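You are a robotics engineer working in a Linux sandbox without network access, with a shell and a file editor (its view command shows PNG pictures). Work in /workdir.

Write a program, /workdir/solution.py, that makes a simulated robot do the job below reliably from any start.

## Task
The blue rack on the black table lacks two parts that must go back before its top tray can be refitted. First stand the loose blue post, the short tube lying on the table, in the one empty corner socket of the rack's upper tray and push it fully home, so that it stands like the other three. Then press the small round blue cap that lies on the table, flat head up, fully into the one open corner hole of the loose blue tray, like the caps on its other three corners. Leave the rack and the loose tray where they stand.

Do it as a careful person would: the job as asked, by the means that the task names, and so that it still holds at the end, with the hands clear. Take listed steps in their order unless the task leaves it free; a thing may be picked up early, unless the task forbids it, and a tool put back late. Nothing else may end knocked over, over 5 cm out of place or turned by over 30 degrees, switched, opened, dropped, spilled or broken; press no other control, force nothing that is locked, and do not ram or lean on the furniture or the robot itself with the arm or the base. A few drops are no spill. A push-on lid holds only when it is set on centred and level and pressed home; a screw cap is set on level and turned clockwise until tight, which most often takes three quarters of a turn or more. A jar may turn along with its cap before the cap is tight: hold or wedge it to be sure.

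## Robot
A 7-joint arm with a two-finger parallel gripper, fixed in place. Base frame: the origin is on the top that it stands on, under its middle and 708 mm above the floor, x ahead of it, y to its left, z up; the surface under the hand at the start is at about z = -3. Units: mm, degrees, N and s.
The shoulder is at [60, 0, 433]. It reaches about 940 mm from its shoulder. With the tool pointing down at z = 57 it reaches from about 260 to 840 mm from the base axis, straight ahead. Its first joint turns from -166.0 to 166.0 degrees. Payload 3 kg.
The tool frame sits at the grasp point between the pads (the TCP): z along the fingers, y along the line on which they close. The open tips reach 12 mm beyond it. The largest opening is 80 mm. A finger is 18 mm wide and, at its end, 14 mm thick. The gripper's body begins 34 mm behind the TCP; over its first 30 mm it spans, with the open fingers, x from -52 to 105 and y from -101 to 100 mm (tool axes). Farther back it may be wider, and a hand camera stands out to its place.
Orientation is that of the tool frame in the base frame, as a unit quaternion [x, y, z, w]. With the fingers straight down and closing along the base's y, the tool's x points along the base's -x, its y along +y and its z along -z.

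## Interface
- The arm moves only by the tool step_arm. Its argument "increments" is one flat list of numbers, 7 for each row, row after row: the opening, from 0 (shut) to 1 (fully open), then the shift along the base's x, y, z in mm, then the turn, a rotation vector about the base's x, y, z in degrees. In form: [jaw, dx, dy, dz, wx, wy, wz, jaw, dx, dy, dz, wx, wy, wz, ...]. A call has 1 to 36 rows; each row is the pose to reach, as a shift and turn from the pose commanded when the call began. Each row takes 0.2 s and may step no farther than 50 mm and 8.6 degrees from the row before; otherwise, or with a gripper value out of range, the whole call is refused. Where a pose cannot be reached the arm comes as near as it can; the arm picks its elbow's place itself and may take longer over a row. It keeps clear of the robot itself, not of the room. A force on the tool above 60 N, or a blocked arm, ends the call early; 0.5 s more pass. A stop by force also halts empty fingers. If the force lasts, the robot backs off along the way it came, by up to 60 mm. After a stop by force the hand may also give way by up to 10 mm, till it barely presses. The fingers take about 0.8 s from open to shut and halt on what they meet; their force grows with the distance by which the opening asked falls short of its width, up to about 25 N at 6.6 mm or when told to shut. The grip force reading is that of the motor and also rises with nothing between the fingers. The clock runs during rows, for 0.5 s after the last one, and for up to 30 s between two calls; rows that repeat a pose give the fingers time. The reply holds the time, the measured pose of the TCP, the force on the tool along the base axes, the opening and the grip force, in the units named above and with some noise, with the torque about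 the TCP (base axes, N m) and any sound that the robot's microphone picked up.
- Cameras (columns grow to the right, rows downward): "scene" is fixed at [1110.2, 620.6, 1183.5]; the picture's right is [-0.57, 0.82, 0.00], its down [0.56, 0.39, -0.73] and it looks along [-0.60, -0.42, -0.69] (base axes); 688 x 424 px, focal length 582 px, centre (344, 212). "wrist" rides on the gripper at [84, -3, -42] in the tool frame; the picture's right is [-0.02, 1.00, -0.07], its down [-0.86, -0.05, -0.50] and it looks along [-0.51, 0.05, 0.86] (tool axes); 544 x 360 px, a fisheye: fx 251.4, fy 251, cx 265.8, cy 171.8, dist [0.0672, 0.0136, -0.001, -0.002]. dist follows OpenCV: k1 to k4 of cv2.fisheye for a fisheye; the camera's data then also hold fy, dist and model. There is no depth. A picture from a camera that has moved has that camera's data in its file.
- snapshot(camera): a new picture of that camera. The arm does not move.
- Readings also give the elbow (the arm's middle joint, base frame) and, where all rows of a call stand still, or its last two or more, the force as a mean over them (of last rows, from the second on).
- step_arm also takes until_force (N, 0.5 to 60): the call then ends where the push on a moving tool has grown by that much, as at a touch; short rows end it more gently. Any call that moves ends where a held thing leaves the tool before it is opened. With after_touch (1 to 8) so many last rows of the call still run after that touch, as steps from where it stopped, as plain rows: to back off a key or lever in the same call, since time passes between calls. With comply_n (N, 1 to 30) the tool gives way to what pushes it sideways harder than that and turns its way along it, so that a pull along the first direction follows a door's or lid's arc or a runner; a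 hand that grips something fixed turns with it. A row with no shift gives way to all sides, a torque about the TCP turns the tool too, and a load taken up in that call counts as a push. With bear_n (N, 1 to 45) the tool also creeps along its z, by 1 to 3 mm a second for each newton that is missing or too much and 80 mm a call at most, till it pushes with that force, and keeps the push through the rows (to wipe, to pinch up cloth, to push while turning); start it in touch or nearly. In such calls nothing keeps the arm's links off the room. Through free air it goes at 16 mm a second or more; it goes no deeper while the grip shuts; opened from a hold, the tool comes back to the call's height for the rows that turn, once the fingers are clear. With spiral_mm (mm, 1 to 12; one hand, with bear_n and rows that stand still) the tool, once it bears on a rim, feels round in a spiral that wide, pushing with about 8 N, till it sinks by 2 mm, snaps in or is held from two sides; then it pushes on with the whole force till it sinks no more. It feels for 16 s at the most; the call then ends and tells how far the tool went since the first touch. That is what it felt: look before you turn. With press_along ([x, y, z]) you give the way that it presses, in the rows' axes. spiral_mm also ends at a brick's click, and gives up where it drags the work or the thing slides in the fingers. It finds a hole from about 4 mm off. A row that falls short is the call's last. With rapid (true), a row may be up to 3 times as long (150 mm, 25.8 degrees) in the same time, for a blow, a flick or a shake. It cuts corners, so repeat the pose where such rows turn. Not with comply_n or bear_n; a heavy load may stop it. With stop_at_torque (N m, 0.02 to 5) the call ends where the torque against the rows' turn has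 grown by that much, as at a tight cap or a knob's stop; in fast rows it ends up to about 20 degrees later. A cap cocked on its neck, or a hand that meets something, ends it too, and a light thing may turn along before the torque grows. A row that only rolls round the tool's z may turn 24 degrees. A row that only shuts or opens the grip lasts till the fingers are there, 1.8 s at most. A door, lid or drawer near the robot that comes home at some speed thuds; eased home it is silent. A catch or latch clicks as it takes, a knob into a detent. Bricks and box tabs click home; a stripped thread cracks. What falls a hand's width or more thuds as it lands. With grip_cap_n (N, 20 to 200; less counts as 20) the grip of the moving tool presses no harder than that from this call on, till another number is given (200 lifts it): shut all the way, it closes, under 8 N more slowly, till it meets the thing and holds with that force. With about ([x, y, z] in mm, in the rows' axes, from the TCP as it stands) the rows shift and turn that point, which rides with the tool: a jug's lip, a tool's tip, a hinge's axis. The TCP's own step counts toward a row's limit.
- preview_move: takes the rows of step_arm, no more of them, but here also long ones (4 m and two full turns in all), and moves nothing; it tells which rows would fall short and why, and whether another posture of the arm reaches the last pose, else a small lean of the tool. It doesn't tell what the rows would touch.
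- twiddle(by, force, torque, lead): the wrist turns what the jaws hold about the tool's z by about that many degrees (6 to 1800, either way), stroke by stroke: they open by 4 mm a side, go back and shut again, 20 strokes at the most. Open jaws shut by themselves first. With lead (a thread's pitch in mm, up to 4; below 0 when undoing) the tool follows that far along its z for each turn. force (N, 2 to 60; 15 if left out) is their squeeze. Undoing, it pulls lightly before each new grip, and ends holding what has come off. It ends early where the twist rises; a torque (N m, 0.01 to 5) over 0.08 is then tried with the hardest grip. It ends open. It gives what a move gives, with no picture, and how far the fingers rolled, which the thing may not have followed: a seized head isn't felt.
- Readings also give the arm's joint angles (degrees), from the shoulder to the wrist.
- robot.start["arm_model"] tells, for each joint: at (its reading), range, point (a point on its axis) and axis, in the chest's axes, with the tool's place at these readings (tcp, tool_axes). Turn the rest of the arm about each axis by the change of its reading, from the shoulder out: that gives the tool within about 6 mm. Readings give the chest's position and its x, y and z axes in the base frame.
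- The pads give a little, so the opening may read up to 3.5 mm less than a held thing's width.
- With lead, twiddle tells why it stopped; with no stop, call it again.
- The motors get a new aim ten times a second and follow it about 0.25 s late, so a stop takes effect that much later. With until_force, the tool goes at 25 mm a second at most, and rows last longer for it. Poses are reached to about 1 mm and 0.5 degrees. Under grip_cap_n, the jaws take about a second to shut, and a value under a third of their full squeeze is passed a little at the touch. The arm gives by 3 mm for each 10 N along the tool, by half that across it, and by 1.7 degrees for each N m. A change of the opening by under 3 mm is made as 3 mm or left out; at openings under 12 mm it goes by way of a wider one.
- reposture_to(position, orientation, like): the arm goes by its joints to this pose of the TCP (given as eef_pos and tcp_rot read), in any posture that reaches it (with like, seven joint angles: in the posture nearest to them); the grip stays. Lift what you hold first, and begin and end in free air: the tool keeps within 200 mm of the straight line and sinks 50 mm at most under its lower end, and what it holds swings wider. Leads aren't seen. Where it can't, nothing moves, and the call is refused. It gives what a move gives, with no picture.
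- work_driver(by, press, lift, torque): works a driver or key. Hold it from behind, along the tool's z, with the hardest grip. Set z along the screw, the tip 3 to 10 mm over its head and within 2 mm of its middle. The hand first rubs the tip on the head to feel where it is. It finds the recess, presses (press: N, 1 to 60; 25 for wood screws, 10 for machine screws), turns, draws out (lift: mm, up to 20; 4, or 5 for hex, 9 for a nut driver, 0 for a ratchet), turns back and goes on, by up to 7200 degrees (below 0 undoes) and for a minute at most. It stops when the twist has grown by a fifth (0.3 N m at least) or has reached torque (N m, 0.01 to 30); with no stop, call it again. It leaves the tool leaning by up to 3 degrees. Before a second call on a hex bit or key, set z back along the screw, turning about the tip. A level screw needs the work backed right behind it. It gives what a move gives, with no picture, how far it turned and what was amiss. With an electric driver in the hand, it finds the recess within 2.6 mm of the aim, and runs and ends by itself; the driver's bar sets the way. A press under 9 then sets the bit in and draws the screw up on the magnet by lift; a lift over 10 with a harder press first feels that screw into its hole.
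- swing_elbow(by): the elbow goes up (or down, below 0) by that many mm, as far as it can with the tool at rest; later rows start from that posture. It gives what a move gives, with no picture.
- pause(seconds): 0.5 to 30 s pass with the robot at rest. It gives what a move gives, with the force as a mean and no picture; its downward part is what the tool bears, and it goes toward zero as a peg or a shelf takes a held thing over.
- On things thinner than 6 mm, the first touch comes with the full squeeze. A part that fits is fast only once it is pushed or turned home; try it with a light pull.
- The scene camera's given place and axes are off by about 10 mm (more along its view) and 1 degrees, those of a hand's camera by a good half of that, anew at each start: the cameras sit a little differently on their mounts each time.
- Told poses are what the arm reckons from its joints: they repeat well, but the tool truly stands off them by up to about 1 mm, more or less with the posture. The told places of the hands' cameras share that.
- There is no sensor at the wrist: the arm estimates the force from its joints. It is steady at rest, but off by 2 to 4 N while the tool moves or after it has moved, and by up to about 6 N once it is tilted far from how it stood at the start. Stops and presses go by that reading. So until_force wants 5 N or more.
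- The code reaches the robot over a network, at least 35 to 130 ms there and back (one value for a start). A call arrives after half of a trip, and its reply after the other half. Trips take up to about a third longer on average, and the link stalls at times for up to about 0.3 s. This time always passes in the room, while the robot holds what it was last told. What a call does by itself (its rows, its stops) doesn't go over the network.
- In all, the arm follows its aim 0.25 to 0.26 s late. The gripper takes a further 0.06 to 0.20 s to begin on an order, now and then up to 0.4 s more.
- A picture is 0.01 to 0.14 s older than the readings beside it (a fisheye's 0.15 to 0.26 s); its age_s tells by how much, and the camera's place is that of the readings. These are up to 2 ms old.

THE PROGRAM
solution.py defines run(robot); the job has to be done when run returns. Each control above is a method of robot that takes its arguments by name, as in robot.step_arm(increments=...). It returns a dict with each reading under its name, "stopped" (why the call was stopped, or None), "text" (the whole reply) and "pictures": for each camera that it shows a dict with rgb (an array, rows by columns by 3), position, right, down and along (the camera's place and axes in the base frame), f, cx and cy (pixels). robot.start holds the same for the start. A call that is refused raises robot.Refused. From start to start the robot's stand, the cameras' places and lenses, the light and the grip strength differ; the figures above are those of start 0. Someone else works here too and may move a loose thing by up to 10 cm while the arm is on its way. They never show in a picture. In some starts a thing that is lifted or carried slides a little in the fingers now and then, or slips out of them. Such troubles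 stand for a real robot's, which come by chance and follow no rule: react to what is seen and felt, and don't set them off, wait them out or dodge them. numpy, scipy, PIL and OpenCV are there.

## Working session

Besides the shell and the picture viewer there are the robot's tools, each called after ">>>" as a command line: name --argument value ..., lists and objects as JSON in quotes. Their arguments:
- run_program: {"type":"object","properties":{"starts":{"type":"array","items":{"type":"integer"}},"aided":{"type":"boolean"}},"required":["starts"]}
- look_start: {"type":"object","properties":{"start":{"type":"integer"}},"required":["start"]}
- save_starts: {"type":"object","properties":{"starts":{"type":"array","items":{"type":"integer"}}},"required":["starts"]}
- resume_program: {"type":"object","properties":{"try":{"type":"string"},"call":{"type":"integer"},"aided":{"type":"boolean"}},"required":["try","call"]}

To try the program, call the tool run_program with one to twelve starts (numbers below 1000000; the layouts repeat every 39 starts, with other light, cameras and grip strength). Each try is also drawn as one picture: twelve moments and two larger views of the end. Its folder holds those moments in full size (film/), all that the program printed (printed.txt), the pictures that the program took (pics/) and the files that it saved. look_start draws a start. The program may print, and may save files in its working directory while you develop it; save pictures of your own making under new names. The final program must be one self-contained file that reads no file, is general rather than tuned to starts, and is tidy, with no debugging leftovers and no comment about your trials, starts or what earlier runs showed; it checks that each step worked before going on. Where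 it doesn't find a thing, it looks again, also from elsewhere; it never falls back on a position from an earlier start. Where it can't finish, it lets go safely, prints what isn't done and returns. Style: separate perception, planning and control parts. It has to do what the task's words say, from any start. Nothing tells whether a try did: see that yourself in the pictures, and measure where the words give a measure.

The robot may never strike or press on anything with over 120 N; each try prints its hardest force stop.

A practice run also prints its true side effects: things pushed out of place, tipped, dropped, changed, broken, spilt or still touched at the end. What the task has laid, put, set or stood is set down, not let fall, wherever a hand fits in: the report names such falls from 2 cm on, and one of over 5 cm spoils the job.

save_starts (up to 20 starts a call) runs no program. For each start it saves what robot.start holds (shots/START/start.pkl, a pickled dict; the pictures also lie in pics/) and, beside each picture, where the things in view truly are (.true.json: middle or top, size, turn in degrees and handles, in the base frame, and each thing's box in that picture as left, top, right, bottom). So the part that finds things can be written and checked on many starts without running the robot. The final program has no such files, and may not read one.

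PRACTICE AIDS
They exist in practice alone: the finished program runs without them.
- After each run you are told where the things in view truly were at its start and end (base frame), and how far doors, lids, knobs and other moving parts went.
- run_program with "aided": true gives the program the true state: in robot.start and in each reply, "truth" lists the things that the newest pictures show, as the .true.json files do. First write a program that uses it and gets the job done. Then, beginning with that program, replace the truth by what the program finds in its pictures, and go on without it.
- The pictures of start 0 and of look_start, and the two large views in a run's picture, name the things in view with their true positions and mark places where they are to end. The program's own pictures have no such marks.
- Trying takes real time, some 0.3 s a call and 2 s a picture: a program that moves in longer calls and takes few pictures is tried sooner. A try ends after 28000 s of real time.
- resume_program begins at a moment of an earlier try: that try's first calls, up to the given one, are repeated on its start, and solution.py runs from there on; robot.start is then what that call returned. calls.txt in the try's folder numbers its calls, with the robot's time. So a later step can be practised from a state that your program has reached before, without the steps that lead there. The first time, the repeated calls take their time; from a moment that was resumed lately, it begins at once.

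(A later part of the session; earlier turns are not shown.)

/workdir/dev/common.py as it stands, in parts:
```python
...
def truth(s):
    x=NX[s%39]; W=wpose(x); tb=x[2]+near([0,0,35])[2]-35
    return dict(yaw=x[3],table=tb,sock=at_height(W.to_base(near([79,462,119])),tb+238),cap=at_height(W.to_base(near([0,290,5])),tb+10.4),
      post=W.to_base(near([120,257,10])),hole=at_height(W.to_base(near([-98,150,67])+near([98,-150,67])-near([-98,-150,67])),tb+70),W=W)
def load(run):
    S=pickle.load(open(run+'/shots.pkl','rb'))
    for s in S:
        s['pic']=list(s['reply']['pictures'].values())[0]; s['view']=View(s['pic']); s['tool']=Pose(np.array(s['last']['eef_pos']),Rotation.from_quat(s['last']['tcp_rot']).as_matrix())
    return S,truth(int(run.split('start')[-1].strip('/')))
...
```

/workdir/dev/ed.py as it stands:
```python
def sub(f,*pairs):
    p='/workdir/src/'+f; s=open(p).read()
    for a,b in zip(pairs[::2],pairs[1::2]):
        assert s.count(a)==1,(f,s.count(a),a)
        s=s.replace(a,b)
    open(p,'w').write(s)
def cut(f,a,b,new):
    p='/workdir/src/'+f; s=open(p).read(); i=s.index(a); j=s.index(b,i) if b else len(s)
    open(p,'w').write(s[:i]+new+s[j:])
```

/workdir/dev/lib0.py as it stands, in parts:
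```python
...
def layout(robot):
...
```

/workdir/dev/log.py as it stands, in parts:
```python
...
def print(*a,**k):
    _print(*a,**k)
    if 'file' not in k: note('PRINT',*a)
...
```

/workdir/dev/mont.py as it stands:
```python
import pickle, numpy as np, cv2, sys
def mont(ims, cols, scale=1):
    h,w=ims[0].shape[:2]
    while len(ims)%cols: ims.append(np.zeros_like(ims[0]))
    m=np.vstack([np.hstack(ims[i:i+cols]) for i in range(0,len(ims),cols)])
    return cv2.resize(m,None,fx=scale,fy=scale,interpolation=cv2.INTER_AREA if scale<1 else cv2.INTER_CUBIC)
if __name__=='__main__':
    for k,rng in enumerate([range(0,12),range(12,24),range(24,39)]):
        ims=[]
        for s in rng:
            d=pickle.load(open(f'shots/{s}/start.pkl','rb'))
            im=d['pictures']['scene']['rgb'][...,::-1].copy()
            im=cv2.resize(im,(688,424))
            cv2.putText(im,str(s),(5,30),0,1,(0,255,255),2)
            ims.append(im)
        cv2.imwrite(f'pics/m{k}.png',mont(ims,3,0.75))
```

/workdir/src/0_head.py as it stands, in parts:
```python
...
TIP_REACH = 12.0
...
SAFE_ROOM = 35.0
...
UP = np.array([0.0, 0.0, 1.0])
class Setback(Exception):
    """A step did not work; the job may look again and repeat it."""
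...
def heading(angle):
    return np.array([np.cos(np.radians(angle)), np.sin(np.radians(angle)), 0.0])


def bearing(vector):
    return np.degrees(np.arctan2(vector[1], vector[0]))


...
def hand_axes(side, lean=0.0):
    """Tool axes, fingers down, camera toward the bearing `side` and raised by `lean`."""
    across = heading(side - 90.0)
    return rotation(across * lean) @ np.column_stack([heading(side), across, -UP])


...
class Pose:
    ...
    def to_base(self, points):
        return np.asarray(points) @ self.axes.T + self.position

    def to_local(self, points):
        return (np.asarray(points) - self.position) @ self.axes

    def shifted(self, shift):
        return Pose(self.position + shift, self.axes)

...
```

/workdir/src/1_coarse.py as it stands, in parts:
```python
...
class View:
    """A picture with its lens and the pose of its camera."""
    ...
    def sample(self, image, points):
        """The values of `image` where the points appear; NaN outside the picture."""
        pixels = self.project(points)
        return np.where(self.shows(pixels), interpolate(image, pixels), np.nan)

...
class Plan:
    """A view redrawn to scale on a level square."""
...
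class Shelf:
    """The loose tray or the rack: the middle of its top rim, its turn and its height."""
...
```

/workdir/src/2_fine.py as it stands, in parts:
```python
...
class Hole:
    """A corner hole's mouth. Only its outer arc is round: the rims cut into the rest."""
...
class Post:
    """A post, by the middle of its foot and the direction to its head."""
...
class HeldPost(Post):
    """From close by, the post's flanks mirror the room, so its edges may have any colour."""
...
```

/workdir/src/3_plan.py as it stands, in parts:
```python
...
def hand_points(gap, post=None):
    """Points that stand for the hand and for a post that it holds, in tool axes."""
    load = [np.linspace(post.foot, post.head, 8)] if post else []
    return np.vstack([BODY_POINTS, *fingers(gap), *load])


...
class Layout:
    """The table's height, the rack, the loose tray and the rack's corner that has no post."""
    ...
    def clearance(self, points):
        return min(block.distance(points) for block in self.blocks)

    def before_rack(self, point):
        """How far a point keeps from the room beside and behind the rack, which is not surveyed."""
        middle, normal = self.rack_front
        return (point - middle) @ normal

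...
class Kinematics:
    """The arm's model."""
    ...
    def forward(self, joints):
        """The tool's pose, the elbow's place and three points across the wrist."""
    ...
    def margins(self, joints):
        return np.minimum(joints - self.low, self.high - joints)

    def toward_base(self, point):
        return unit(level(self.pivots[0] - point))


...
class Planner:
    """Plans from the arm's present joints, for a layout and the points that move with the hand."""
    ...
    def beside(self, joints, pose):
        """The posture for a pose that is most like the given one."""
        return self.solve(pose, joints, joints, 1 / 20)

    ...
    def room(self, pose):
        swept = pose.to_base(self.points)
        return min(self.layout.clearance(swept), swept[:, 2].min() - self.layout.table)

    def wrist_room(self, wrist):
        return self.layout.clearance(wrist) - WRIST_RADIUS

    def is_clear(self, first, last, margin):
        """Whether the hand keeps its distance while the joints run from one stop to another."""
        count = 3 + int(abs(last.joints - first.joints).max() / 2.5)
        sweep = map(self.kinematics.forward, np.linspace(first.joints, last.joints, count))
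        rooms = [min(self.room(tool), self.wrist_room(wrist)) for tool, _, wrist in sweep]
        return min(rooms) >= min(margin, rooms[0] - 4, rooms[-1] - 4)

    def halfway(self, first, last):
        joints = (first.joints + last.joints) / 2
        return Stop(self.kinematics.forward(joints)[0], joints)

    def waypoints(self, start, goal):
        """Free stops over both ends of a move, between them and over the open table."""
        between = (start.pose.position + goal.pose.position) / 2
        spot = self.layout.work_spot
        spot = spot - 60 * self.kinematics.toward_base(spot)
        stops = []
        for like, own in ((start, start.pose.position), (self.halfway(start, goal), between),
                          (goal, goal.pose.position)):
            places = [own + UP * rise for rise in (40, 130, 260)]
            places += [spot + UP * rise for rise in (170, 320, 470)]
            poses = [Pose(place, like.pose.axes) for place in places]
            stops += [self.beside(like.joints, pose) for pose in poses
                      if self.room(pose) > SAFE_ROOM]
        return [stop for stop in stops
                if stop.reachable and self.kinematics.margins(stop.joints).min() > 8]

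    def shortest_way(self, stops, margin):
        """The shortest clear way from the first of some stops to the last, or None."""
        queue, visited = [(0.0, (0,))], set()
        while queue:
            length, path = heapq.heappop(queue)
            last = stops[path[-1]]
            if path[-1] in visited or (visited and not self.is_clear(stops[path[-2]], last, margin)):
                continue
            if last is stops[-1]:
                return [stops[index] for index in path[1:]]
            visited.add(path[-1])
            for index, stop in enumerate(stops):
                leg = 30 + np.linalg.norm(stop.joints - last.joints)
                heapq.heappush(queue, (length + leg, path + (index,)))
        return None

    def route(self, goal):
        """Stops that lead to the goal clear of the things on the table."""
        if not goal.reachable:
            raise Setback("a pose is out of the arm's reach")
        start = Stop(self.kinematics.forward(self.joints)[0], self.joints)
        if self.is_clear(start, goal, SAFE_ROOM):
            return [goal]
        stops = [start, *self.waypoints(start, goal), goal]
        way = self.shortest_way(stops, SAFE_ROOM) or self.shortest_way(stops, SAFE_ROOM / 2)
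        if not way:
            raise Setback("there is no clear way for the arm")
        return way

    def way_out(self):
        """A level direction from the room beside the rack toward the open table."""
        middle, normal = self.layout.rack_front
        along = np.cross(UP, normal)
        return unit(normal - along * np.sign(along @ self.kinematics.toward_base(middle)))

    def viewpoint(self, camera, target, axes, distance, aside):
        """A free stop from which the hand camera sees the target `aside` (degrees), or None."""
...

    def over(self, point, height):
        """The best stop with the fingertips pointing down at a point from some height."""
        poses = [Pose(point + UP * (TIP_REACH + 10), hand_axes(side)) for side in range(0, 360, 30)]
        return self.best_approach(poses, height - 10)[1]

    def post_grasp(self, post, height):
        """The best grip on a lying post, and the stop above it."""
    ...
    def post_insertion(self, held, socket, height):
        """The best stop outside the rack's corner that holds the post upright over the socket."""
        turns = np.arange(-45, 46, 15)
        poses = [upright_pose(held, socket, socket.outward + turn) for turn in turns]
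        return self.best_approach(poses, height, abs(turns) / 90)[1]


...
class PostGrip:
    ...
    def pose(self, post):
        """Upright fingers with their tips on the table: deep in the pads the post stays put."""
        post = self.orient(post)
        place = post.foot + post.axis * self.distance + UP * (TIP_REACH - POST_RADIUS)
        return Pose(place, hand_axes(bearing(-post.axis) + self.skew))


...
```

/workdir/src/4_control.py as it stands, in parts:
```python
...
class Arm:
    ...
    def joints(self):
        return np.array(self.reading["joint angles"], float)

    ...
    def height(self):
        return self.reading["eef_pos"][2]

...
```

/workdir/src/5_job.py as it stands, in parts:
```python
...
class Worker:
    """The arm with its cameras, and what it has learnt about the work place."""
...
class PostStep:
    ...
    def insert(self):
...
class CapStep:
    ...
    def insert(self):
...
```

View /workdir/pics/v.png

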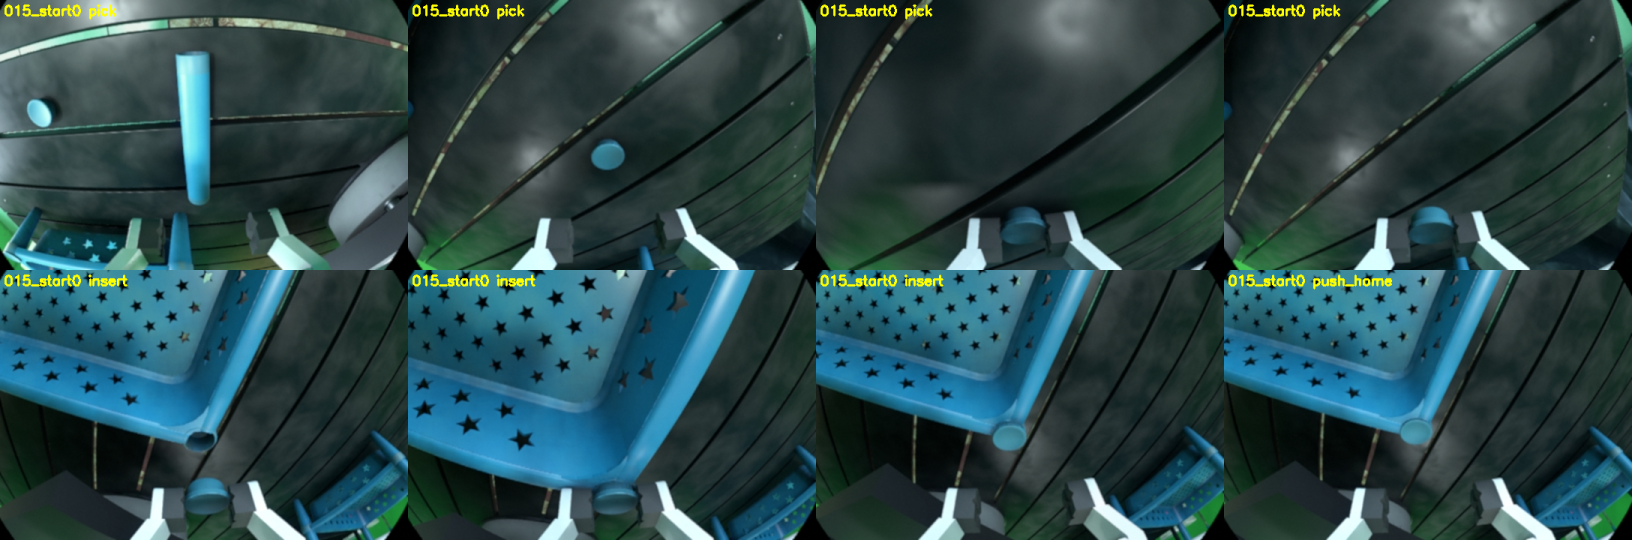

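View /workdir/runs/015_start0/film.png

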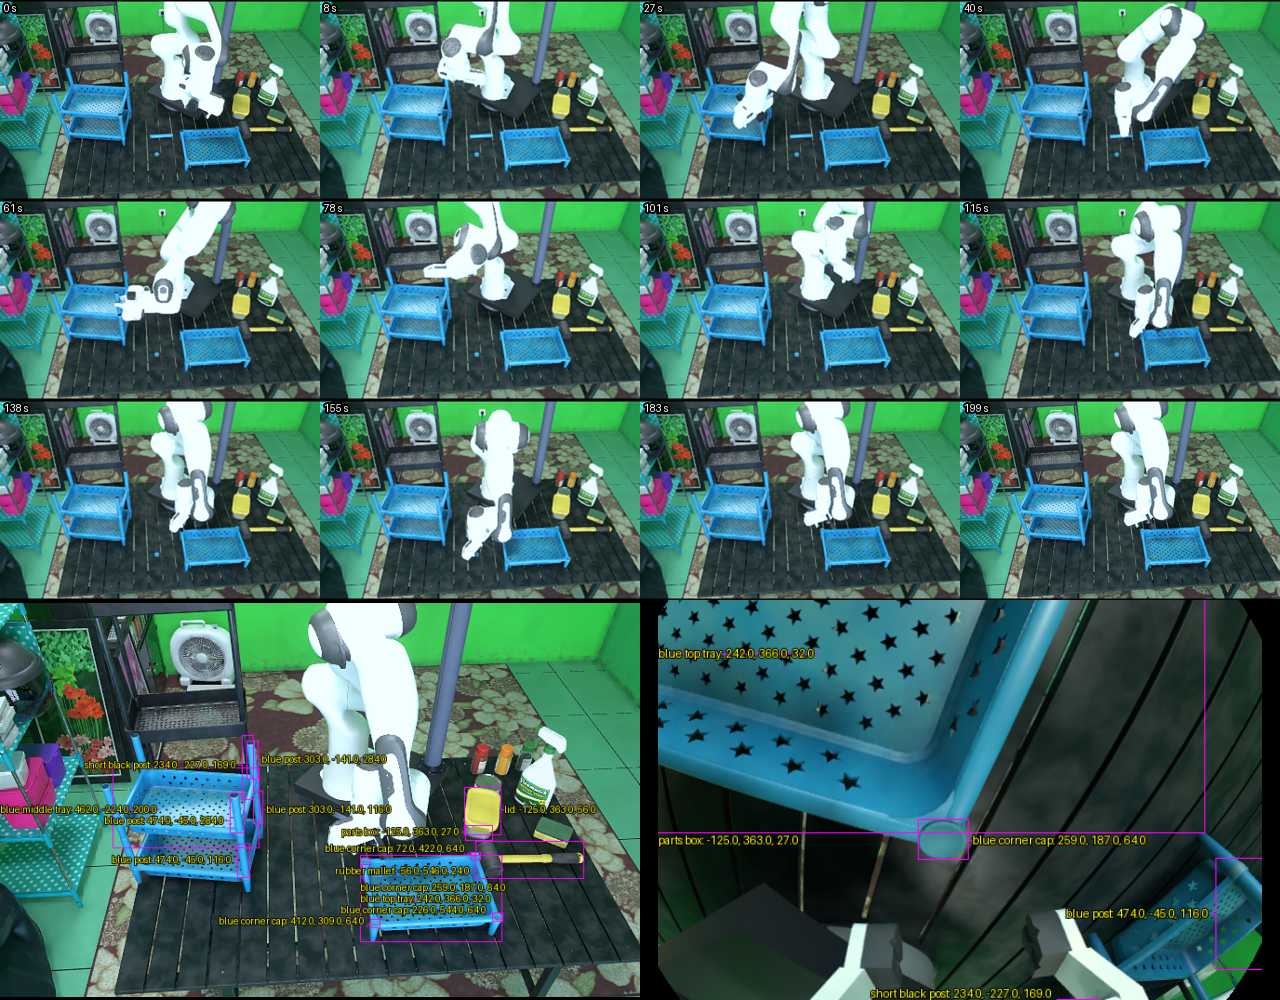

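```bash
cd /workdir && cat > dev/t13.py <<'E'
exec(open('/workdir/dev/common.py').read())
ims=[]
for run in sorted(glob.glob('runs/015*')):
    S,T=load(run)
    N=pickle.load(open(run+'/notes.pkl','rb'))
    n=[n for n in N if n['text'].startswith('hole')][-1]
    s=S[n['shot']]; v=s['view']; v.pose=Pose(*n['pose'])
    print([k for k in s['last']])
    c=n['shape'][1]['centre']
    p=Plan(v,c,40,.25)
    rgb=np.dstack([np.nan_to_num(v.sample(v.rgb[...,k],p.points)) for k in (2,1,0)])
    ims+=[np.clip(rgb*1.5,0,255).astype(np.uint8),cv2.cvtColor((p.blue*255).astype(np.uint8),cv2.COLOR_GRAY2BGR),cv2.cvtColor(np.clip((rgb[...,0]-rgb[...,2])*3,0,255).astype(np.uint8),cv2.COLOR_GRAY2BGR)]
cv2.imwrite('pics/v.png',mont(ims,3))
E
python3 dev/t13.py
```

```text
['stopped', 'text', 'time', 'eef_pos', 'tcp_rot', 'contact_force', 'mean force', 'torque', 'finger_gap', 'finger_force', 'joint angles', 'elbow', 'chest position', 'chest axes', 'truth']
['stopped', 'text', 'time', 'eef_pos', 'tcp_rot', 'contact_force', 'mean force', 'torque', 'finger_gap', 'finger_force', 'joint angles', 'elbow', 'chest position', 'chest axes', 'truth']
['stopped', 'text', 'time', 'eef_pos', 'tcp_rot', 'contact_force', 'mean force', 'torque', 'finger_gap', 'finger_force', 'joint angles', 'elbow', 'chest position', 'chest axes', 'stops so far', 'truth']
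```

View /workdir/pics/v.png

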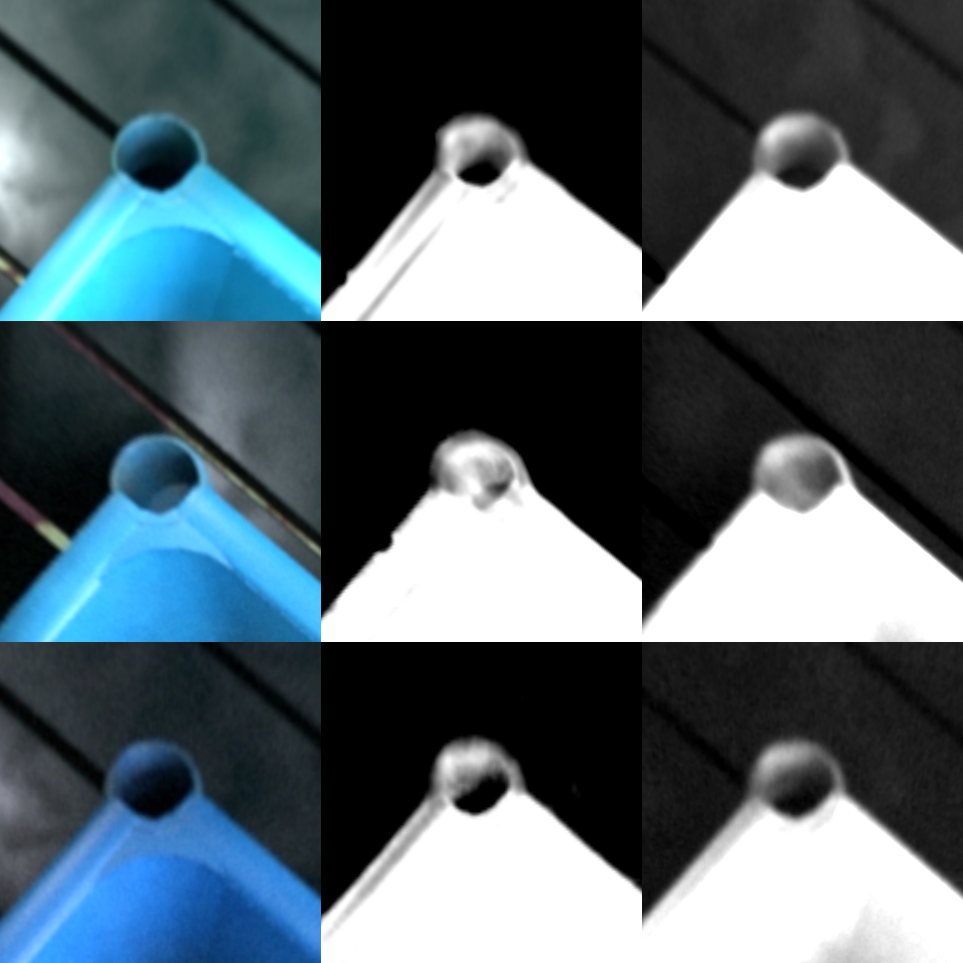

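```bash
cd /workdir && sed -n '/^3[4-9] /,/^83 /p' runs/015_start18/log.txt | cut -c1-250; cat dev/t8.py
```

```text
34 step_ 51.1 [254.4, 109.5, 9.1] F [-0.9, -0.1, 1.0] g 43.9 q [100, 55, -33, 155, 130, 36, -188] {'until_force': 6.0, 'd': [-0.0, -0.0, -22.0]} stopped in row 12: the force on the tool changed by as much as was asked; t
35 step_ 52.8 [254.4, 109.5, 9.0] F [-0.8, -0.1, 1.1] g 17.8 q [100, 55, -33, 155, 130, 36, -188] {'d': [0.0, 0.0, 0.0]} 
36 pause 53.9 [254.4, 109.5, 9.0] F [-1.0, 0.0, 1.2] g 17.8 q [100, 55, -33, 155, 130, 36, -188] {} 
37 snap measure_grip
   # held 0.96 HeldPost(foot=([69.57, 0.51, 2.44]), axis=([-1. , -0. , -0.01]), radius=(9.9), shown=52.0) [258.51 104.37 6.86] r9.90
   # gauge [-0.5 -0.4] 
38 step_ 55.6 [254.0, 108.8, 78.6] F [-0.3, 0.9, -1.4] g 17.8 q [104, 38, -42, 164, 118, 28, -183] {'d': [0.0, 0.0, 70.0]} 
   # PRINT Setback in standing the post in the rack's empty socket: there is no clear way for the arm. 
39 step_ 58.2 [254.2, 109.3, 128.2] F [-1.8, -2.6, 0.2] g 17.8 q [107, 20, -50, 170, 102, 16, -174] {'d': [0.0, 0.0, 50.0]} 
40 repos 59.5 [254.4, 109.5, 78.8] F [0.0, -0.4, 1.0] g 17.8 q [99, 36, -39, 163, 118, 25, -186] {'like': [99, 36, -39, 163, 118, 25, -186]} 
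41 step_ 60.6 [254.3, 109.7, 38.5] F [-3.5, 0.6, 0.8] g 17.8 q [97, 46, -34, 158, 126, 31, -189] {'d': [0.0, 0.0, -39.7]} 
42 step_ 64.8 [254.7, 109.8, 9.0] F [-2.1, -0.4, -0.6] g 17.8 q [96, 53, -32, 154, 130, 34, -190] {'until_force': 6.0, 'd': [-0.0, -0.0, -36.0]} stopped in row 18: the force on the tool changed by as much as was asked; t
43 step_ 66.0 [254.6, 109.5, 9.0] F [-2.2, 0.1, -0.7] g 43.9 q [96, 53, -32, 154, 130, 34, -190] {'d': [0.0, 0.0, 0.0]} 
44 step_ 67.4 [253.9, 109.1, 79.0] F [-1.2, -0.3, -0.9] g 43.9 q [100, 36, -39, 163, 118, 25, -185] {'d': [0.0, 0.0, 70.0]} 
45 step_ 68.6 [253.8, 109.3, 79.0] F [-1.3, -0.1, -0.9] g 79.9 q [100, 36, -39, 163, 118, 25, -185] {'d': [0.0, 0.0, 0.0]} 
46 repos 72.3 [362.6, 101.2, 317.1] F [0.6, -0.3, 0.6] g 79.9 q [36, -7, -34, 146, 24, 81, -95] {'like': [38, -7, -35, 145, 24, 81, -94]} 
47 repos 75.2 [314.4, 69.6, 417.6] F [-0.5, -0.1, 0.9] g 79.9 q [16, -33, 2, 150, -2, 89, -5] {'like': [15, -33, 2, 150, -2, 89, -5]} 
48 pause 76.3 [314.4, 69.8, 417.6] F [-0.5, 0.1, 0.9] g 79.9 q [16, -33, 1, 150, -2, 89, -5] {} 
49 snap survey
   # shelves [0.77 0.87] 
   # find post 0.83 [256.74 99.2 7. ] r9.90
50 step_ 78.5 [314.4, 69.8, 417.6] F [-0.5, 0.0, 1.0] g 43.9 q [16, -33, 1, 150, -2, 89, -5] {'d': [0.0, 0.0, 0.0]} 
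51 repos 83.6 [251.8, 104.1, 79.1] F [1.4, -1.3, 1.9] g 43.9 q [44, 28, -3, 154, 148, 3, 101] {'like': [44, 28, -3, 154, 149, 3, 101]} 
52 pause 84.8 [251.8, 104.2, 79.0] F [1.2, -1.5, 1.6] g 43.9 q [44, 28, -3, 154, 148, 3, 101] {} 
53 snap pick
   # post 0.93 0.98 PostGrip(headward=([-0.67, 0.74, 0. ]), distance=70.0, skew=20) [258.56 102.97 7. ] r9.92
54 step_ 86.6 [254.0, 107.9, 40.8] F [-0.5, 0.3, 1.9] g 43.9 q [47, 36, -6, 150, 151, 7, 100] {'d': [2.2, 4.1, -37.9]} 
55 step_ 88.4 [254.5, 108.7, 19.0] F [-0.7, 2.0, 0.7] g 43.9 q [48, 41, -6, 148, 152, 10, 100] {'until_force': 10, 'd': [-0.0, -0.0, -22.0]} 
56 step_ 91.7 [254.5, 108.6, 9.0] F [-1.4, 1.7, 2.9] g 43.9 q [49, 43, -7, 146, 153, 11, 100] {'until_force': 6.0, 'd': [-0.0, -0.0, -22.0]} stopped in row 13: the force on the tool changed by as much as was asked; t
57 step_ 92.9 [254.6, 108.7, 8.9] F [-1.8, 1.0, 2.7] g 17.8 q [49, 43, -7, 146, 153, 10, 100] {'d': [0.0, 0.0, 0.0]} 
58 pause 94.0 [254.6, 108.7, 9.0] F [-1.8, 1.1, 2.8] g 17.8 q [49, 43, -7, 146, 153, 10, 100] {} 
59 snap measure_grip
   # held 0.93 HeldPost(foot=([65.78, -1.2 , 2.1 ]), axis=([-1. , 0.01, -0. ]), radius=(9.9), shown=52.0) [257.27 107.76 7.03] r9.90
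   # gauge [ 1.2 -0.04] 
60 step_ 95.9 [254.6, 108.0, 79.8] F [0.2, 1.8, -1.8] g 17.8 q [43, 28, -2, 154, 149, 2, 102] {'d': [0.0, 0.0, 70.0]} 
61 repos 100.3 [253.8, 107.4, 119.7] F [-0.8, 0.7, -1.6] g 17.8 q [32, 19, 8, 157, 146, -5, 103] {'like': [32, 20, 8, 156, 148, -5, 101]} 
   # REFUSED reposture_to it found no way there; nothing moved {'position': [358.0, 102.0, 467.0], 'like': [130.0, 77.0, -94.0, 137.0, -11.0, 95.0, 98.0]} 
   # REFUSED reposture_to it found no way there; nothing moved {'position': [324.0, 100.0, 45.0], 'like': [81.0, 48.0, -43.0, 147.0, 68.0, 45.0, 100.0]} 
64 repos 102.3 [310.8, 127.3, 48.1] F [-1.2, -0.8, 1.9] g 17.8 q [54, 34, -15, 152, 107, 19, 101] {'like': [57, 34, -17, 152, 107, 20, 102]} 
65 repos 104.0 [324.2, 100.8, 45.4] F [-2.2, 1.3, -0.3] g 17.8 q [80, 48, -42, 147, 67, 45, 101] {'like': [81, 48, -43, 147, 68, 45, 100]} 
66 repos 106.7 [358.1, 101.9, 467.8] F [-1.9, -1.2, -4.3] g 17.8 q [130, 78, -94, 137, -10, 95, 97] {'like': [130, 77, -94, 137, -11, 95, 98]} 
67 repos 108.0 [423.1, -22.8, 360.8] F [-1.7, -1.6, -0.8] g 17.8 q [112, 82, -81, 143, -2, 71, 104] {'like': [112, 82, -81, 143, -2, 71, 104]} 
68 pause 109.2 [423.0, -22.9, 360.7] F [-1.3, -1.6, -0.8] g 17.8 q [112, 82, -81, 144, -2, 71, 104] {} 
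69 snap measure_grip
   # held 0.93 HeldPost(foot=([65.52, 0.53, 2.1 ]), axis=([-1. , 0.01, 0. ]), radius=(9.9), shown=52.0) [423.41 -25.33 358.19] r9.90
70 step_ 110.9 [422.9, -22.2, 315.9] F [-1.4, -1.8, -3.1] g 17.8 q [110, 82, -75, 142, 2, 71, 107] {'d': [-0.1, 0.5, -44.5]} 
71 pause 112.0 [422.9, -22.1, 315.9] F [-1.3, -1.9, -3.1] g 17.8 q [110, 82, -75, 142, 2, 71, 107] {} 
72 snap measure_grip
   # held 0.91 HeldPost(foot=([65.35, 0.55, 2.47]), axis=([-1. , 0. , -0.01]), radius=(9.9), shown=52.0) [423.2 -24.34 313.56] r9.90
73 step_ 113.4 [423.0, -23.1, 305.2] F [-1.1, -1.7, -0.2] g 17.8 q [109, 82, -73, 141, 2, 70, 108] {'d': [0.1, -0.5, -10.9]} 
74 step_ 119.1 [423.5, -23.4, 286.7] F [-0.1, -2.0, 1.1] g 17.8 q [108, 83, -71, 140, 4, 70, 109] {'until_force': 18, 'd': [-0.0, -0.0, -27.0]} stopped in row 25: the force on the tool changed by as much as was asked; t heard: snap
   # peck [0. 0. 0.] 13.32 [-0.10 -2.00 1.10] 
75 step_ 120.3 [423.1, -22.4, 286.4] F [-0.9, -2.6, -0.2] g 43.9 q [108, 83, -71, 140, 4, 70, 109] {'d': [0.0, 0.0, 0.0]} 
76 step_ 121.7 [438.0, 46.0, 286.7] F [-3.2, -2.2, -0.6] g 43.9 q [108, 82, -72, 130, 3, 81, 110] {'d': [14.7, 68.4, 0.0]} 
77 step_ 123.1 [437.9, 45.6, 286.8] F [-2.7, -2.2, -0.9] g 0.0 q [108, 82, -72, 131, 3, 80, 109] {'d': [0.0, 0.0, 0.0]} 
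78 repos 127.5 [423.7, -24.7, 438.4] F [-2.0, -0.6, -0.5] g 0.0 q [113, 58, -128, 146, 42, 81, 79] {'like': [115, 55, -129, 147, 40, 79, 81]} 
79 repos 128.5 [423.1, -24.9, 398.5] F [-0.8, 0.7, -0.2] g 0.0 q [113, 57, -123, 150, 46, 76, 78] {'like': [115, 55, -125, 150, 44, 74, 80]} 
80 step_ 129.5 [423.4, -24.8, 375.3] F [-0.4, -0.7, 0.4] g 0.0 q [112, 56, -120, 152, 49, 73, 77] {'d': [0.2, 0.0, -23.8]} 
81 step_ 136.6 [426.7, -25.1, 358.4] F [-0.5, 2.5, 2.3] g 0.0 q [112, 55, -118, 153, 51, 70, 77] {'until_force': 42.0, 'd': [-0.0, -0.0, -40.0]} stopped in row 32: the force on the tool changed by as much as was asked; t
82 step_ 137.8 [426.8, -25.1, 407.8] F [1.2, -2.1, -0.8] g 0.0 q [112, 58, -124, 149, 46, 77, 78] {'d': [0.0, 0.0, 50.0]} 
   # pressed -0.27 [1.20 -2.10 -0.80] 
83 step_ 139.4 [426.8, -25.2, 407.5] F [1.2, -2.0, -0.7] g 79.5 q [112, 58, -124, 149, 46, 77, 78] {'d': [0.0, 0.0, 0.0]} 
exec(open('/workdir/dev/common.py').read())
from multiprocessing import Pool
def one(s):
    st=pickle.load(open(f'shots/{s}/start.pkl','rb')); T=truth(s); W=T['W']; yaw=T['yaw']; k=Kinematics(st)
    L=Layout(T['table'],Shelf(W.to_base([200,594,238]),yaw-9.3,238),Shelf(W.to_base([0,0,70]),yaw,70),2)
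    P=Planner(k,L,np.array(st['joint angles']),hand_points(44)); ax=heading(yaw+90); t=time.time()
    o=f'{s} '
    for lying in (Post(T['post']-63*ax,ax),Post(T['post']+63*ax,-ax)):
        g=grasp_pose(lying,70); q=P.posture(g); o+=f'[{L.clearance(g.to_base(P.points)):.0f} {q.cost:.1f} {q.joints.round().astype(int)}]'
    try:
        lying,grip,stop=P.post_grasp(Post(T['post']-63*ax,ax),70); held=lying.carried(grasp_pose(lying,grip).inverse())
        P=Planner(k,L,stop.joints,hand_points(18,held)); I=P.posture(upright_pose(held,Hole(T['sock'],yaw-144.3))); r=P.route(P.above(I,50))
        o+=f' pick {np.sign(lying.axis@ax):.0f} {grip} ins {I.cost:.1f} {I.joints.round().astype(int)} via {[W.to_local(x.pose.position).round().astype(int).tolist() for x in r[:-1]]}'
        h=Planner(k,L,stop.joints,hand_points(22)).over(T['hole']+UP*12,40); o+=f' hole {(bearing(h.pose.axes[:,0])-yaw)%360:.0f} {h.joints.round().astype(int)}'
    except Setback as e: o+=str(e)
    return o+f' {time.time()-t:.0f}s'
print(os.cpu_count())
with Pool() as p:
    for o in p.map(one,range(0,39,2)): print(' '.join(o.split()))
```

```bash
cd /workdir && cat > dev/t8.py <<'E'
# offline planning stress test: t8.py seed0 count shift
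exec(open('/workdir/dev/common.py').read())
from multiprocessing import Pool
SH=float(sys.argv[3])
def one(s):
    rng=np.random.default_rng(s)
    st=pickle.load(open(f'shots/{s%39}/start.pkl','rb')); T=truth(s); W=T['W']; yaw=T['yaw']; k=Kinematics(st)
    L=Layout(T['table'],Shelf(W.to_base([200,594,238]),yaw-9.3,238),Shelf(W.to_base([0,0,70]),yaw,70),None)
    tool=Pose(np.array(st['eef_pos']),Rotation.from_quat(st['tcp_rot']).as_matrix()); told=View(st['pictures']['wrist']).told
    cam=Pose(tool.to_local(told.position),tool.axes.T@told.axes)
    S=dict(q=np.array(st['joint angles']),gap=80,held=None,L=L); o=[f'{s}:']; t0=time.time()
    P=lambda load=True:Planner(k,S['L'],S['q'],hand_points(S['gap'],S['held'] if load else None))
    def go(name,stop):
        t=time.time(); p=P(); S['name']=name; r=p.route(stop); q=S['q']; room=999
        for x in r:
            for j in np.linspace(q,x.joints,30)[3:-3]:
                a,_,w=k.forward(j); room=min(room,p.room(a),p.wrist_room(w))
            q=x.joints
        S['q']=stop.joints; m=k.margins(stop.joints).min()
        if len(r)>2 or room<20 or m<8 or time.time()-t>8: o.append(f'{name}[n{len(r)} room{room:.0f} m{m:.0f} {time.time()-t:.0f}s]')
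    def lin(pose): S['q']=P().beside(S['q'],pose).joints
    def view(name,target,turn,lean,dist,aside=(0,0)):
        stop=P().viewpoint(cam,target,hand_axes(bearing(k.toward_base(target))+turn,lean),dist,aside)
        if stop is None: o.append(name+':none')
        else: go(name,stop)
    def survey():
        turn=bearing(L.rack.top-L.tray.top)+90-bearing(k.toward_base(L.work_spot)); S['gap']=80
        view('survey',L.work_spot,(turn+90)%180-90,26,500)
    def moved(p,pts):
        while 1:
            c=p+heading(rng.uniform(0,360))*rng.uniform(SH/2,SH)
            if L.clearance(c+pts)>12 or SH==0: return c
    try:
        if L.before_rack(tool.position)<150: lin(tool.shifted(100*P().way_out()))
        survey(); view('corner',T['sock'],-60,8,250); S['L']=replace(L,vacant=2)
        for i,v in enumerate(Worker.CALIBRATION_VIEWS): view(f'cal{i}',T['sock'],*v)
        S['gap']=44; ax=heading(yaw+90+rng.uniform(-.3,.3)*SH); c=moved(T['post'],np.outer([-63,0,63],ax)); S['name']='grasp'
        if SH: o.append(str(W.to_local(c)[:2].round()))
        grip,stop=P().post_grasp(Post(c-63*ax,ax),70); go('grasp',stop)
        if grip.skew or grip.distance!=70: o.append(f'grip {grip.distance} {grip.skew}')
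        S['held']=HeldPost(np.array([grip.distance,0,2.1]),np.array([-1.,0,0])); S['gap']=18
        sock=Hole(T['sock'],yaw-144.3); stop=P(False).post_insertion(S['held'],sock,60); go('ins',stop); side=bearing(-stop.pose.axes[:,2])
        o.append(f'ins{stop.joints.round().astype(int).tolist()}')
        lin(stop.pose.shifted(-72*UP+70*heading(side))); S.update(held=None,gap=0,L=L)
        stop=P().over(T['sock']+UP*112,40); go('top',stop); o.append(f'top{stop.joints.round().astype(int).tolist()}'); survey(); S['gap']=44; S['name']='cap'
        go('cap',P().over(moved(T['cap'],np.zeros((1,3))),50)); S['gap']=22; S['name']='hole'
        stop=P().over(T['hole'],40,yaw+225); go('hole',stop)
        o.append(f'hole {(bearing(stop.pose.axes[:,0])-yaw-45)%360-180:.0f} {stop.joints.round().astype(int).tolist()}')
    except Setback as e: o.append(f'FAIL {S["name"]} {e}')
    return ' '.join(o).replace(', ',',')+f' {time.time()-t0:.0f}s'
with Pool() as p:
    for o in p.imap(one,range(int(sys.argv[1]),int(sys.argv[1])+int(sys.argv[2]))): print(o,flush=True)
E
cat > /tmp/e.py <<'E'
import sys; sys.path.insert(0,'/workdir/dev')
from ed import *
sub('3_plan.py','''    def over(self, point, height):
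        """The best stop with the fingertips pointing down at a point from some height."""
        poses = [Pose(point + UP * (TIP_REACH + 10), hand_axes(side)) for side in range(0, 360, 30)]
''','''    def over(self, point, height, camera_side=None):
        """The best stop with the fingertips pointing down at a point from some height."""
        sides = range(0, 360, 30) if camera_side is None else camera_side + np.arange(-50, 51, 25)
        poses = [Pose(point + UP * (TIP_REACH + 10), hand_axes(side)) for side in sides]
''')
E
python3 /tmp/e.py; nproc; export OMP_NUM_THREADS=1 OPENBLAS_NUM_THREADS=1; time python3 dev/t8.py 0 39 0
```

```text
2
0: ins[n3 room35 m11 1s] ins[1,35,9,98,-31,135,-198] top[-2,-21,-4,146,-2,55,-185] hole 25 [32,24,24,151,127,-12,-3] 7s
1: ins[56,44,-91,151,-98,40,-195] top[17,-25,-67,133,-27,60,-184] hole -50 [-9,23,-21,151,-131,-11,-73] 8s
2: ins[n2 room38 m5 1s] ins[84,34,-77,140,-93,52,-204] top[57,0,-67,124,0,56,-159] hole 50 [59,21,-21,156,64,8,21] 7s
3: ins[n3 room35 m15 1s] ins[111,81,-80,126,-3,84,104] top[121,51,-117,143,46,73,96] hole 50 [111,25,-34,156,77,14,43] 8s
4: ins[n3 room34 m15 1s] ins[93,81,-80,126,-6,72,104] top[104,32,-114,136,33,63,90] hole 50 [68,20,-13,160,75,5,24] 8s
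5: ins[n3 room34 m15 1s] ins[97,81,-80,124,-6,72,104] top[106,32,-111,134,34,63,95] hole 50 [81,21,-22,159,77,8,22] 8s
6: ins[n3 room34 m16 1s] ins[91,81,-81,124,-7,72,103] top[101,32,-111,133,33,63,91] hole 50 [82,21,-28,159,76,10,24] 8s
7: ins[n3 room33 m8 1s] ins[99,37,-89,151,-93,49,-201] top[55,-24,-63,134,-25,59,-173] hole 25 [12,25,28,150,122,-14,-14] 8s
8: ins[n3 room29 m11 1s] ins[8,42,8,85,-30,141,-198] top[0,-15,2,140,1,55,-178] hole 50 [79,20,-18,158,69,6,37] 7s
9: grasp[n1 room19 m10 1s] ins[n3 room19 m3 1s] ins[21,-2,3,156,-81,94,-206] top[35,-36,-43,150,-27,61,-168] hole 25 [47,21,10,155,141,-6,-13] 8s
10: ins[n1 room28 m5 0s] ins[83,29,-103,161,-87,60,-204] top[-1,-33,-47,146,-27,61,-179] hole 0 [-4,22,15,152,140,-9,8] 8s
11: cal2[n1 room20 m52 0s] ins[97,41,-91,153,-100,43,-194] top[54,-25,-65,135,-27,59,-175] hole -25 [20,23,15,152,135,-8,17] 9s
12: ins[17,45,7,81,-29,142,-198] top[10,-13,1,139,0,54,-169] hole 50 [83,22,-16,156,62,7,43] 7s
13: ins[n2 room29 m4 0s] ins[-10,-2,44,156,-80,94,-205] top[-7,-27,6,152,3,56,-183] hole 50 [57,21,10,155,141,-6,-36] 9s
14: ins[4,51,21,72,-39,149,-198] top[-9,-8,15,133,3,55,-176] hole -50 [4,22,26,155,-66,11,-127] 7s
15: ins[9,46,13,78,-33,145,-198] top[2,-11,4,136,1,55,-174] hole 50 [84,21,-21,157,64,8,39] 7s
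16: ins[53,37,-90,151,-103,46,-194] top[19,-27,-71,132,-29,61,-185] hole -50 [-16,23,-18,152,-133,-9,-74] 9s
17: ins[n2 room37 m6 1s] ins[-9,68,47,53,-70,162,-203] top[-32,0,31,123,0,56,-181] hole -50 [-5,23,25,154,-61,11,-141] 8s
18: cal4[n1 room49 m6 0s] grip 62.0 0 FAIL ins there is no clear way for the arm 4s
19: ins[n3 room35 m9 1s] ins[101,35,-89,152,-93,51,-200] top[55,-24,-62,135,-25,59,-172] hole 0 [17,25,25,151,123,-12,11] 9s
20: ins[n3 room34 m15 1s] ins[101,81,-81,125,-6,72,104] top[108,38,-110,134,39,67,95] hole 50 [89,20,-25,159,76,9,24] 9s
21: grasp[n3 room25 m24 2s] ins[n3 room28 m12 1s] ins[91,41,-85,147,-96,44,-197] top[63,-17,-73,130,-20,57,-178] hole 25 [44,20,-4,160,81,1,28] 10s
22: ins[2,55,26,68,-43,151,-197] top[-12,-6,17,131,2,55,-176] hole -50 [11,23,19,155,-63,8,-131] 8s
23: ins[n3 room27 m11 1s] ins[4,40,10,89,-32,139,-198] top[0,-16,-1,142,0,54,-181] hole 50 [65,19,-5,161,73,2,31] 8s
24: ins[n1 room28 m5 0s] ins[135,29,-103,162,-86,61,-204] top[47,-33,-44,148,-26,60,-159] hole 0 [52,22,12,153,140,-7,10] 9s
25: ins[1,55,26,68,-44,151,-197] top[-12,-6,16,131,2,55,-177] hole -50 [8,23,21,155,-65,9,-130] 7s
26: ins[n3 room34 m15 1s] ins[87,81,-80,123,-7,71,104] top[97,30,-110,133,32,62,88] hole 50 [74,21,-24,159,76,9,21] 9s
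27: ins[n3 room27 m11 1s] ins[6,42,13,86,-34,141,-198] top[1,-14,2,140,1,55,-178] hole 50 [74,18,-11,161,71,4,32] 8s
28: ins[50,35,-87,149,-101,49,-196] top[22,-25,-73,131,-28,60,-185] hole -50 [-12,25,-22,151,-124,-11,-82] 9s
29: grip 78.0 0 ins[n3 room35 m10 1s] ins[26,41,1,86,-25,141,-199] top[18,-16,-2,142,-1,55,-164] hole -50 [23,22,23,156,-65,9,-116] 8s
30: ins[n3 room34 m15 1s] ins[92,81,-80,122,-6,76,104] top[104,33,-112,135,35,64,91] hole 50 [87,23,-30,157,75,12,29] 9s
31: ins[n3 room28 m11 1s] ins[11,41,10,87,-31,140,-198] top[5,-15,1,140,0,55,-174] hole 50 [83,19,-16,160,70,5,35] 8s
32: ins[1,42,19,88,-38,141,-197] top[-4,-14,6,139,2,55,-180] hole -50 [61,26,-29,149,-122,-14,-66] 9s
33: ins[n1 room28 m6 0s] ins[118,31,-93,156,-89,57,-203] top[59,-30,-57,141,-28,60,-159] hole 0 [35,24,21,151,125,-10,17] 9s
34: ins[n3 room36 m7 1s] ins[109,34,-93,154,-91,52,-202] top[56,-27,-60,137,-27,60,-167] hole 0 [23,24,24,151,127,-12,11] 9s
35: ins[n3 room32 m4 1s] ins[88,-2,-53,156,-94,89,-205] top[47,-25,-40,144,-19,57,-160] hole 25 [74,20,-3,160,82,1,50] 8s
36: ins[n3 room34 m16 1s] ins[101,81,-81,127,-6,71,103] top[110,35,-113,136,36,65,95] hole[n3 room44 m15 1s] hole 50 [23,28,34,148,119,-18,-30] 10s
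37: ins[n1 room28 m5 0s] ins[126,29,-98,158,-88,59,-204] top[54,-30,-51,143,-27,61,-159] hole 0 [38,23,21,152,131,-11,14] 9s
38: ins[105,34,-91,154,-93,52,-200] top[55,-27,-61,138,-27,59,-169] hole 0 [26,24,19,152,126,-9,11] 9s
real	2m43.198s
user	5m13.996s
sys	0m0.227s
```

```bash
cd /workdir && cat > /tmp/e.py <<'E'
import sys; sys.path.insert(0,'/workdir/dev')
from ed import *
cut('3_plan.py','    def is_clear(','    def shortest_way','''    def is_clear(self, first, last, margin):
        """Whether the hand keeps its distance while the joints run from one stop to another."""
        span = abs(last.joints - first.joints).max()
        shares = np.linspace(0, 1, 3 + int(span / 2.5))
        sweep = map(self.kinematics.forward, np.linspace(first.joints, last.joints, len(shares)))
        rooms = np.array([min(self.room(tool), self.wrist_room(wrist)) for tool, _, wrist in sweep])
        near_ends = np.minimum(rooms[0] + shares * span / 4, rooms[-1] + shares[::-1] * span / 4)
        return np.all(rooms >= np.minimum(margin, near_ends - 5))

    def waypoints(self, start, goal, count):
        """Free stops over a move and over the open table, for `count` postures along the way."""
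        spot = self.layout.work_spot
        outward = -self.kinematics.toward_base(spot)
        stops = []
        for joints, own in zip(np.linspace(start.joints, goal.joints, count),
                               np.linspace(start.pose.position, goal.pose.position, count)):
            places = [own + UP * rise + outward * out for rise, out in ((40, 0), (130, 0), (260, 0))]
            places += [spot + UP * rise + outward * out
                       for rise, out in ((170, 60), (320, 60), (470, 60), (250, 180), (550, 180))]
            poses = [Pose(place, self.kinematics.forward(joints)[0].axes) for place in places]
            stops += [self.beside(joints, pose) for pose in poses if self.room(pose) > SAFE_ROOM]
        return [stop for stop in stops
                if stop.reachable and self.kinematics.margins(stop.joints).min() > 8]

''')
sub('3_plan.py','''        stops = [start, *self.waypoints(start, goal), goal]
        way = self.shortest_way(stops, SAFE_ROOM) or self.shortest_way(stops, SAFE_ROOM / 2)
        if not way:
            raise Setback("there is no clear way for the arm")
        return way
''','''        for count, margin in ((3, SAFE_ROOM), (5, SAFE_ROOM), (7, SAFE_ROOM / 2)):
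            if way := self.shortest_way([start, *self.waypoints(start, goal, count), goal], margin):
                return way
        raise Setback("there is no clear way for the arm")
''','own + UP * rise + outward * out for rise, out in ((40, 0), (130, 0), (260, 0))]','own + UP * rise for rise in (40, 130, 260)]')
E
python3 /tmp/e.py; export OMP_NUM_THREADS=1 OPENBLAS_NUM_THREADS=1; python3 dev/t8.py 18 1 0; sed -i "s/^        o.append(f'ins{stop.*//; s/ o.append(f'top{stop.joints.round().astype(int).tolist()}');//; s/^        o.append(f'hole {.*//" dev/t8.py; time python3 dev/t8.py 39 78 100
```

```text
18: cal4[n1 room49 m6 0s] grip 62.0 0 ins[n3 room26 m5 1s] ins[15,-1,17,156,-76,96,-204] top[30,-36,-33,153,-21,60,-166] hole 25 [53,21,13,153,141,-7,-7] 8s
39: [172. 233.] ins[n2 room26 m3 1s] FAIL cap there is no room for the hand 5s
40: [155. 347.] grasp[n2 room18 m25 1s] ins[n3 room18 m14 2s] 10s
41: [151. 304.] ins[n3 room31 m5 1s] 11s
42: [155. 171.] FAIL grasp there is no room for the hand 2s
43: [ 74. 279.] 8s
44: [ 89. 306.] 10s
45: [196. 212.] ins[n3 room40 m11 1s] 9s
46: [ 58. 269.] ins[n3 room32 m8 1s] 10s
47: [168. 313.] grasp[n3 room35 m24 1s] 10s
48: [195. 252.] FAIL grasp there is no room for the hand 1s
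49: [176. 298.] grip 78.0 20 9s
50: [135. 333.] ins[n3 room29 m16 2s] 12s
51: [178. 298.] FAIL cap there is no room for the hand 11s
52: [ 65. 311.] ins[n3 room38 m4 1s] 12s
53: [176. 292.] ins[n3 room34 m15 1s] 13s
54: [162. 223.] grip 62.0 0 ins[n3 room26 m11 1s] 9s
55: [ 78. 302.] grasp[n3 room39 m17 1s] ins[n3 room29 m15 1s] FAIL cap there is no room for the hand 8s
56: [ 43. 319.] ins[n2 room35 m6 1s] 8s
57: cal4[n1 room49 m6 0s] [ 51. 238.] grip 62.0 0 ins[n3 room20 m5 1s] 9s
58: [114. 319.] FAIL ins there is no clear way for the arm 16s
59: [142. 309.] hole[n3 room41 m14 1s] 10s
60: [ 75. 284.] ins[n3 room29 m12 1s] 9s
61: [174. 321.] grasp[n3 room25 m18 6s] FAIL ins there is no clear way for the arm 13s
62: [181. 322.] ins[n3 room29 m11 1s] FAIL cap there is no room for the hand 7s
63: [ 82. 303.] ins[n2 room36 m3 1s] 8s
64: [162. 224.] grip 70.0 -20 ins[n3 room33 m12 1s] FAIL cap there is no room for the hand 6s
65: [179. 221.] ins[n3 room34 m3 1s] 8s
66: [169. 278.] 8s
67: [144. 181.] FAIL grasp there is no room for the hand 2s
68: [143. 338.] ins[n3 room19 m16 6s] 17s
69: [201. 211.] ins[n3 room34 m15 2s] 9s
70: [175. 293.] 9s
71: [189. 202.] grip 78.0 0 ins[n2 room14 m4 1s] 9s
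72: [ 76. 300.] ins[n2 room31 m6 1s] 11s
73: [ 79. 302.] grasp[n3 room37 m15 1s] ins[n3 room36 m7 1s] 10s
74: [196. 274.] FAIL ins there is no clear way for the arm 8s
75: [ 37. 248.] 8s
76: [ 69. 324.] ins[n2 room35 m5 1s] 11s
77: [177. 232.] 9s
78: [ 93. 328.] ins[n2 room33 m3 1s] 8s
79: [ 67. 246.] grip 54.0 0 ins[n3 room26 m15 1s] 8s
80: [ 77. 285.] ins[n3 room30 m5 1s] 8s
81: [192. 249.] grip 54.0 20 9s
82: [123. 318.] cap[n3 room27 m42 1s] 9s
83: [ 50. 298.] 7s
84: [100. 342.] grasp[n3 room30 m28 1s] 10s
85: [168. 202.] grip 54.0 0 ins[n3 room31 m10 1s] 8s
86: [123. 189.] FAIL grasp there is no room for the hand 1s
87: [146. 309.] ins[n3 room35 m4 1s] 7s
88: [141. 339.] grasp[n3 room30 m24 3s] ins[n3 room29 m12 1s] 9s
89: [168. 329.] grip 62.0 0 ins[n4 room36 m15 2s] 11s
90: [193. 279.] FAIL cap there is no room for the hand 6s
91: [103. 346.] grasp[n3 room41 m27 1s] ins[n3 room38 m4 1s] FAIL cap there is no room for the hand 8s
92: [ 56. 280.] 7s
93: [183. 220.] grip 70.0 -20 ins[n3 room34 m16 2s] FAIL cap there is no room for the hand 6s
94: [100. 341.] 11s
95: [105. 316.] ins[n2 room33 m6 1s] FAIL cap there is no room for the hand 6s
96: cal4[n1 room49 m6 0s] [176. 310.] FAIL ins there is no clear way for the arm 6s
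97: [152. 188.] grip 62.0 -20 ins[n3 room27 m10 1s] 10s
98: [133. 309.] grasp[n3 room37 m24 1s] 8s
99: [192. 234.] 14s
100: [183. 242.] 9s
101: [184. 247.] 9s
102: [207. 230.] FAIL grasp there is no room for the hand 2s
103: [131. 349.] 10s
104: [172. 288.] FAIL grasp there is no clear way for the arm 7s
105: [ 84. 298.] 7s
106: [ 66. 243.] grip 54.0 0 ins[n3 room26 m16 1s] 8s
107: [158. 192.] FAIL grasp there is no room for the hand 2s
108: [175. 265.] 6s
109: [142. 342.] grasp[n3 room32 m23 1s] ins[n3 room34 m16 1s] FAIL cap there is no room for the hand 6s
110: [181. 197.] grip 78.0 -20 ins[n2 room22 m4 1s] 7s
111: [ 47. 239.] grip 62.0 0 ins[n2 room24 m8 1s] 8s
112: [134. 346.] ins[n2 room32 m7 1s] 9s
113: [ 63. 251.] ins[n3 room35 m4 1s] 6s
114: [ 48. 254.] 8s
115: [196. 243.] grip 62.0 0 ins[n3 room21 m15 6s] 15s
116: [113. 355.] cap[n4 room29 m38 1s] 10s
real	5m35.164s
user	11m2.316s
sys	0m0.336s
```

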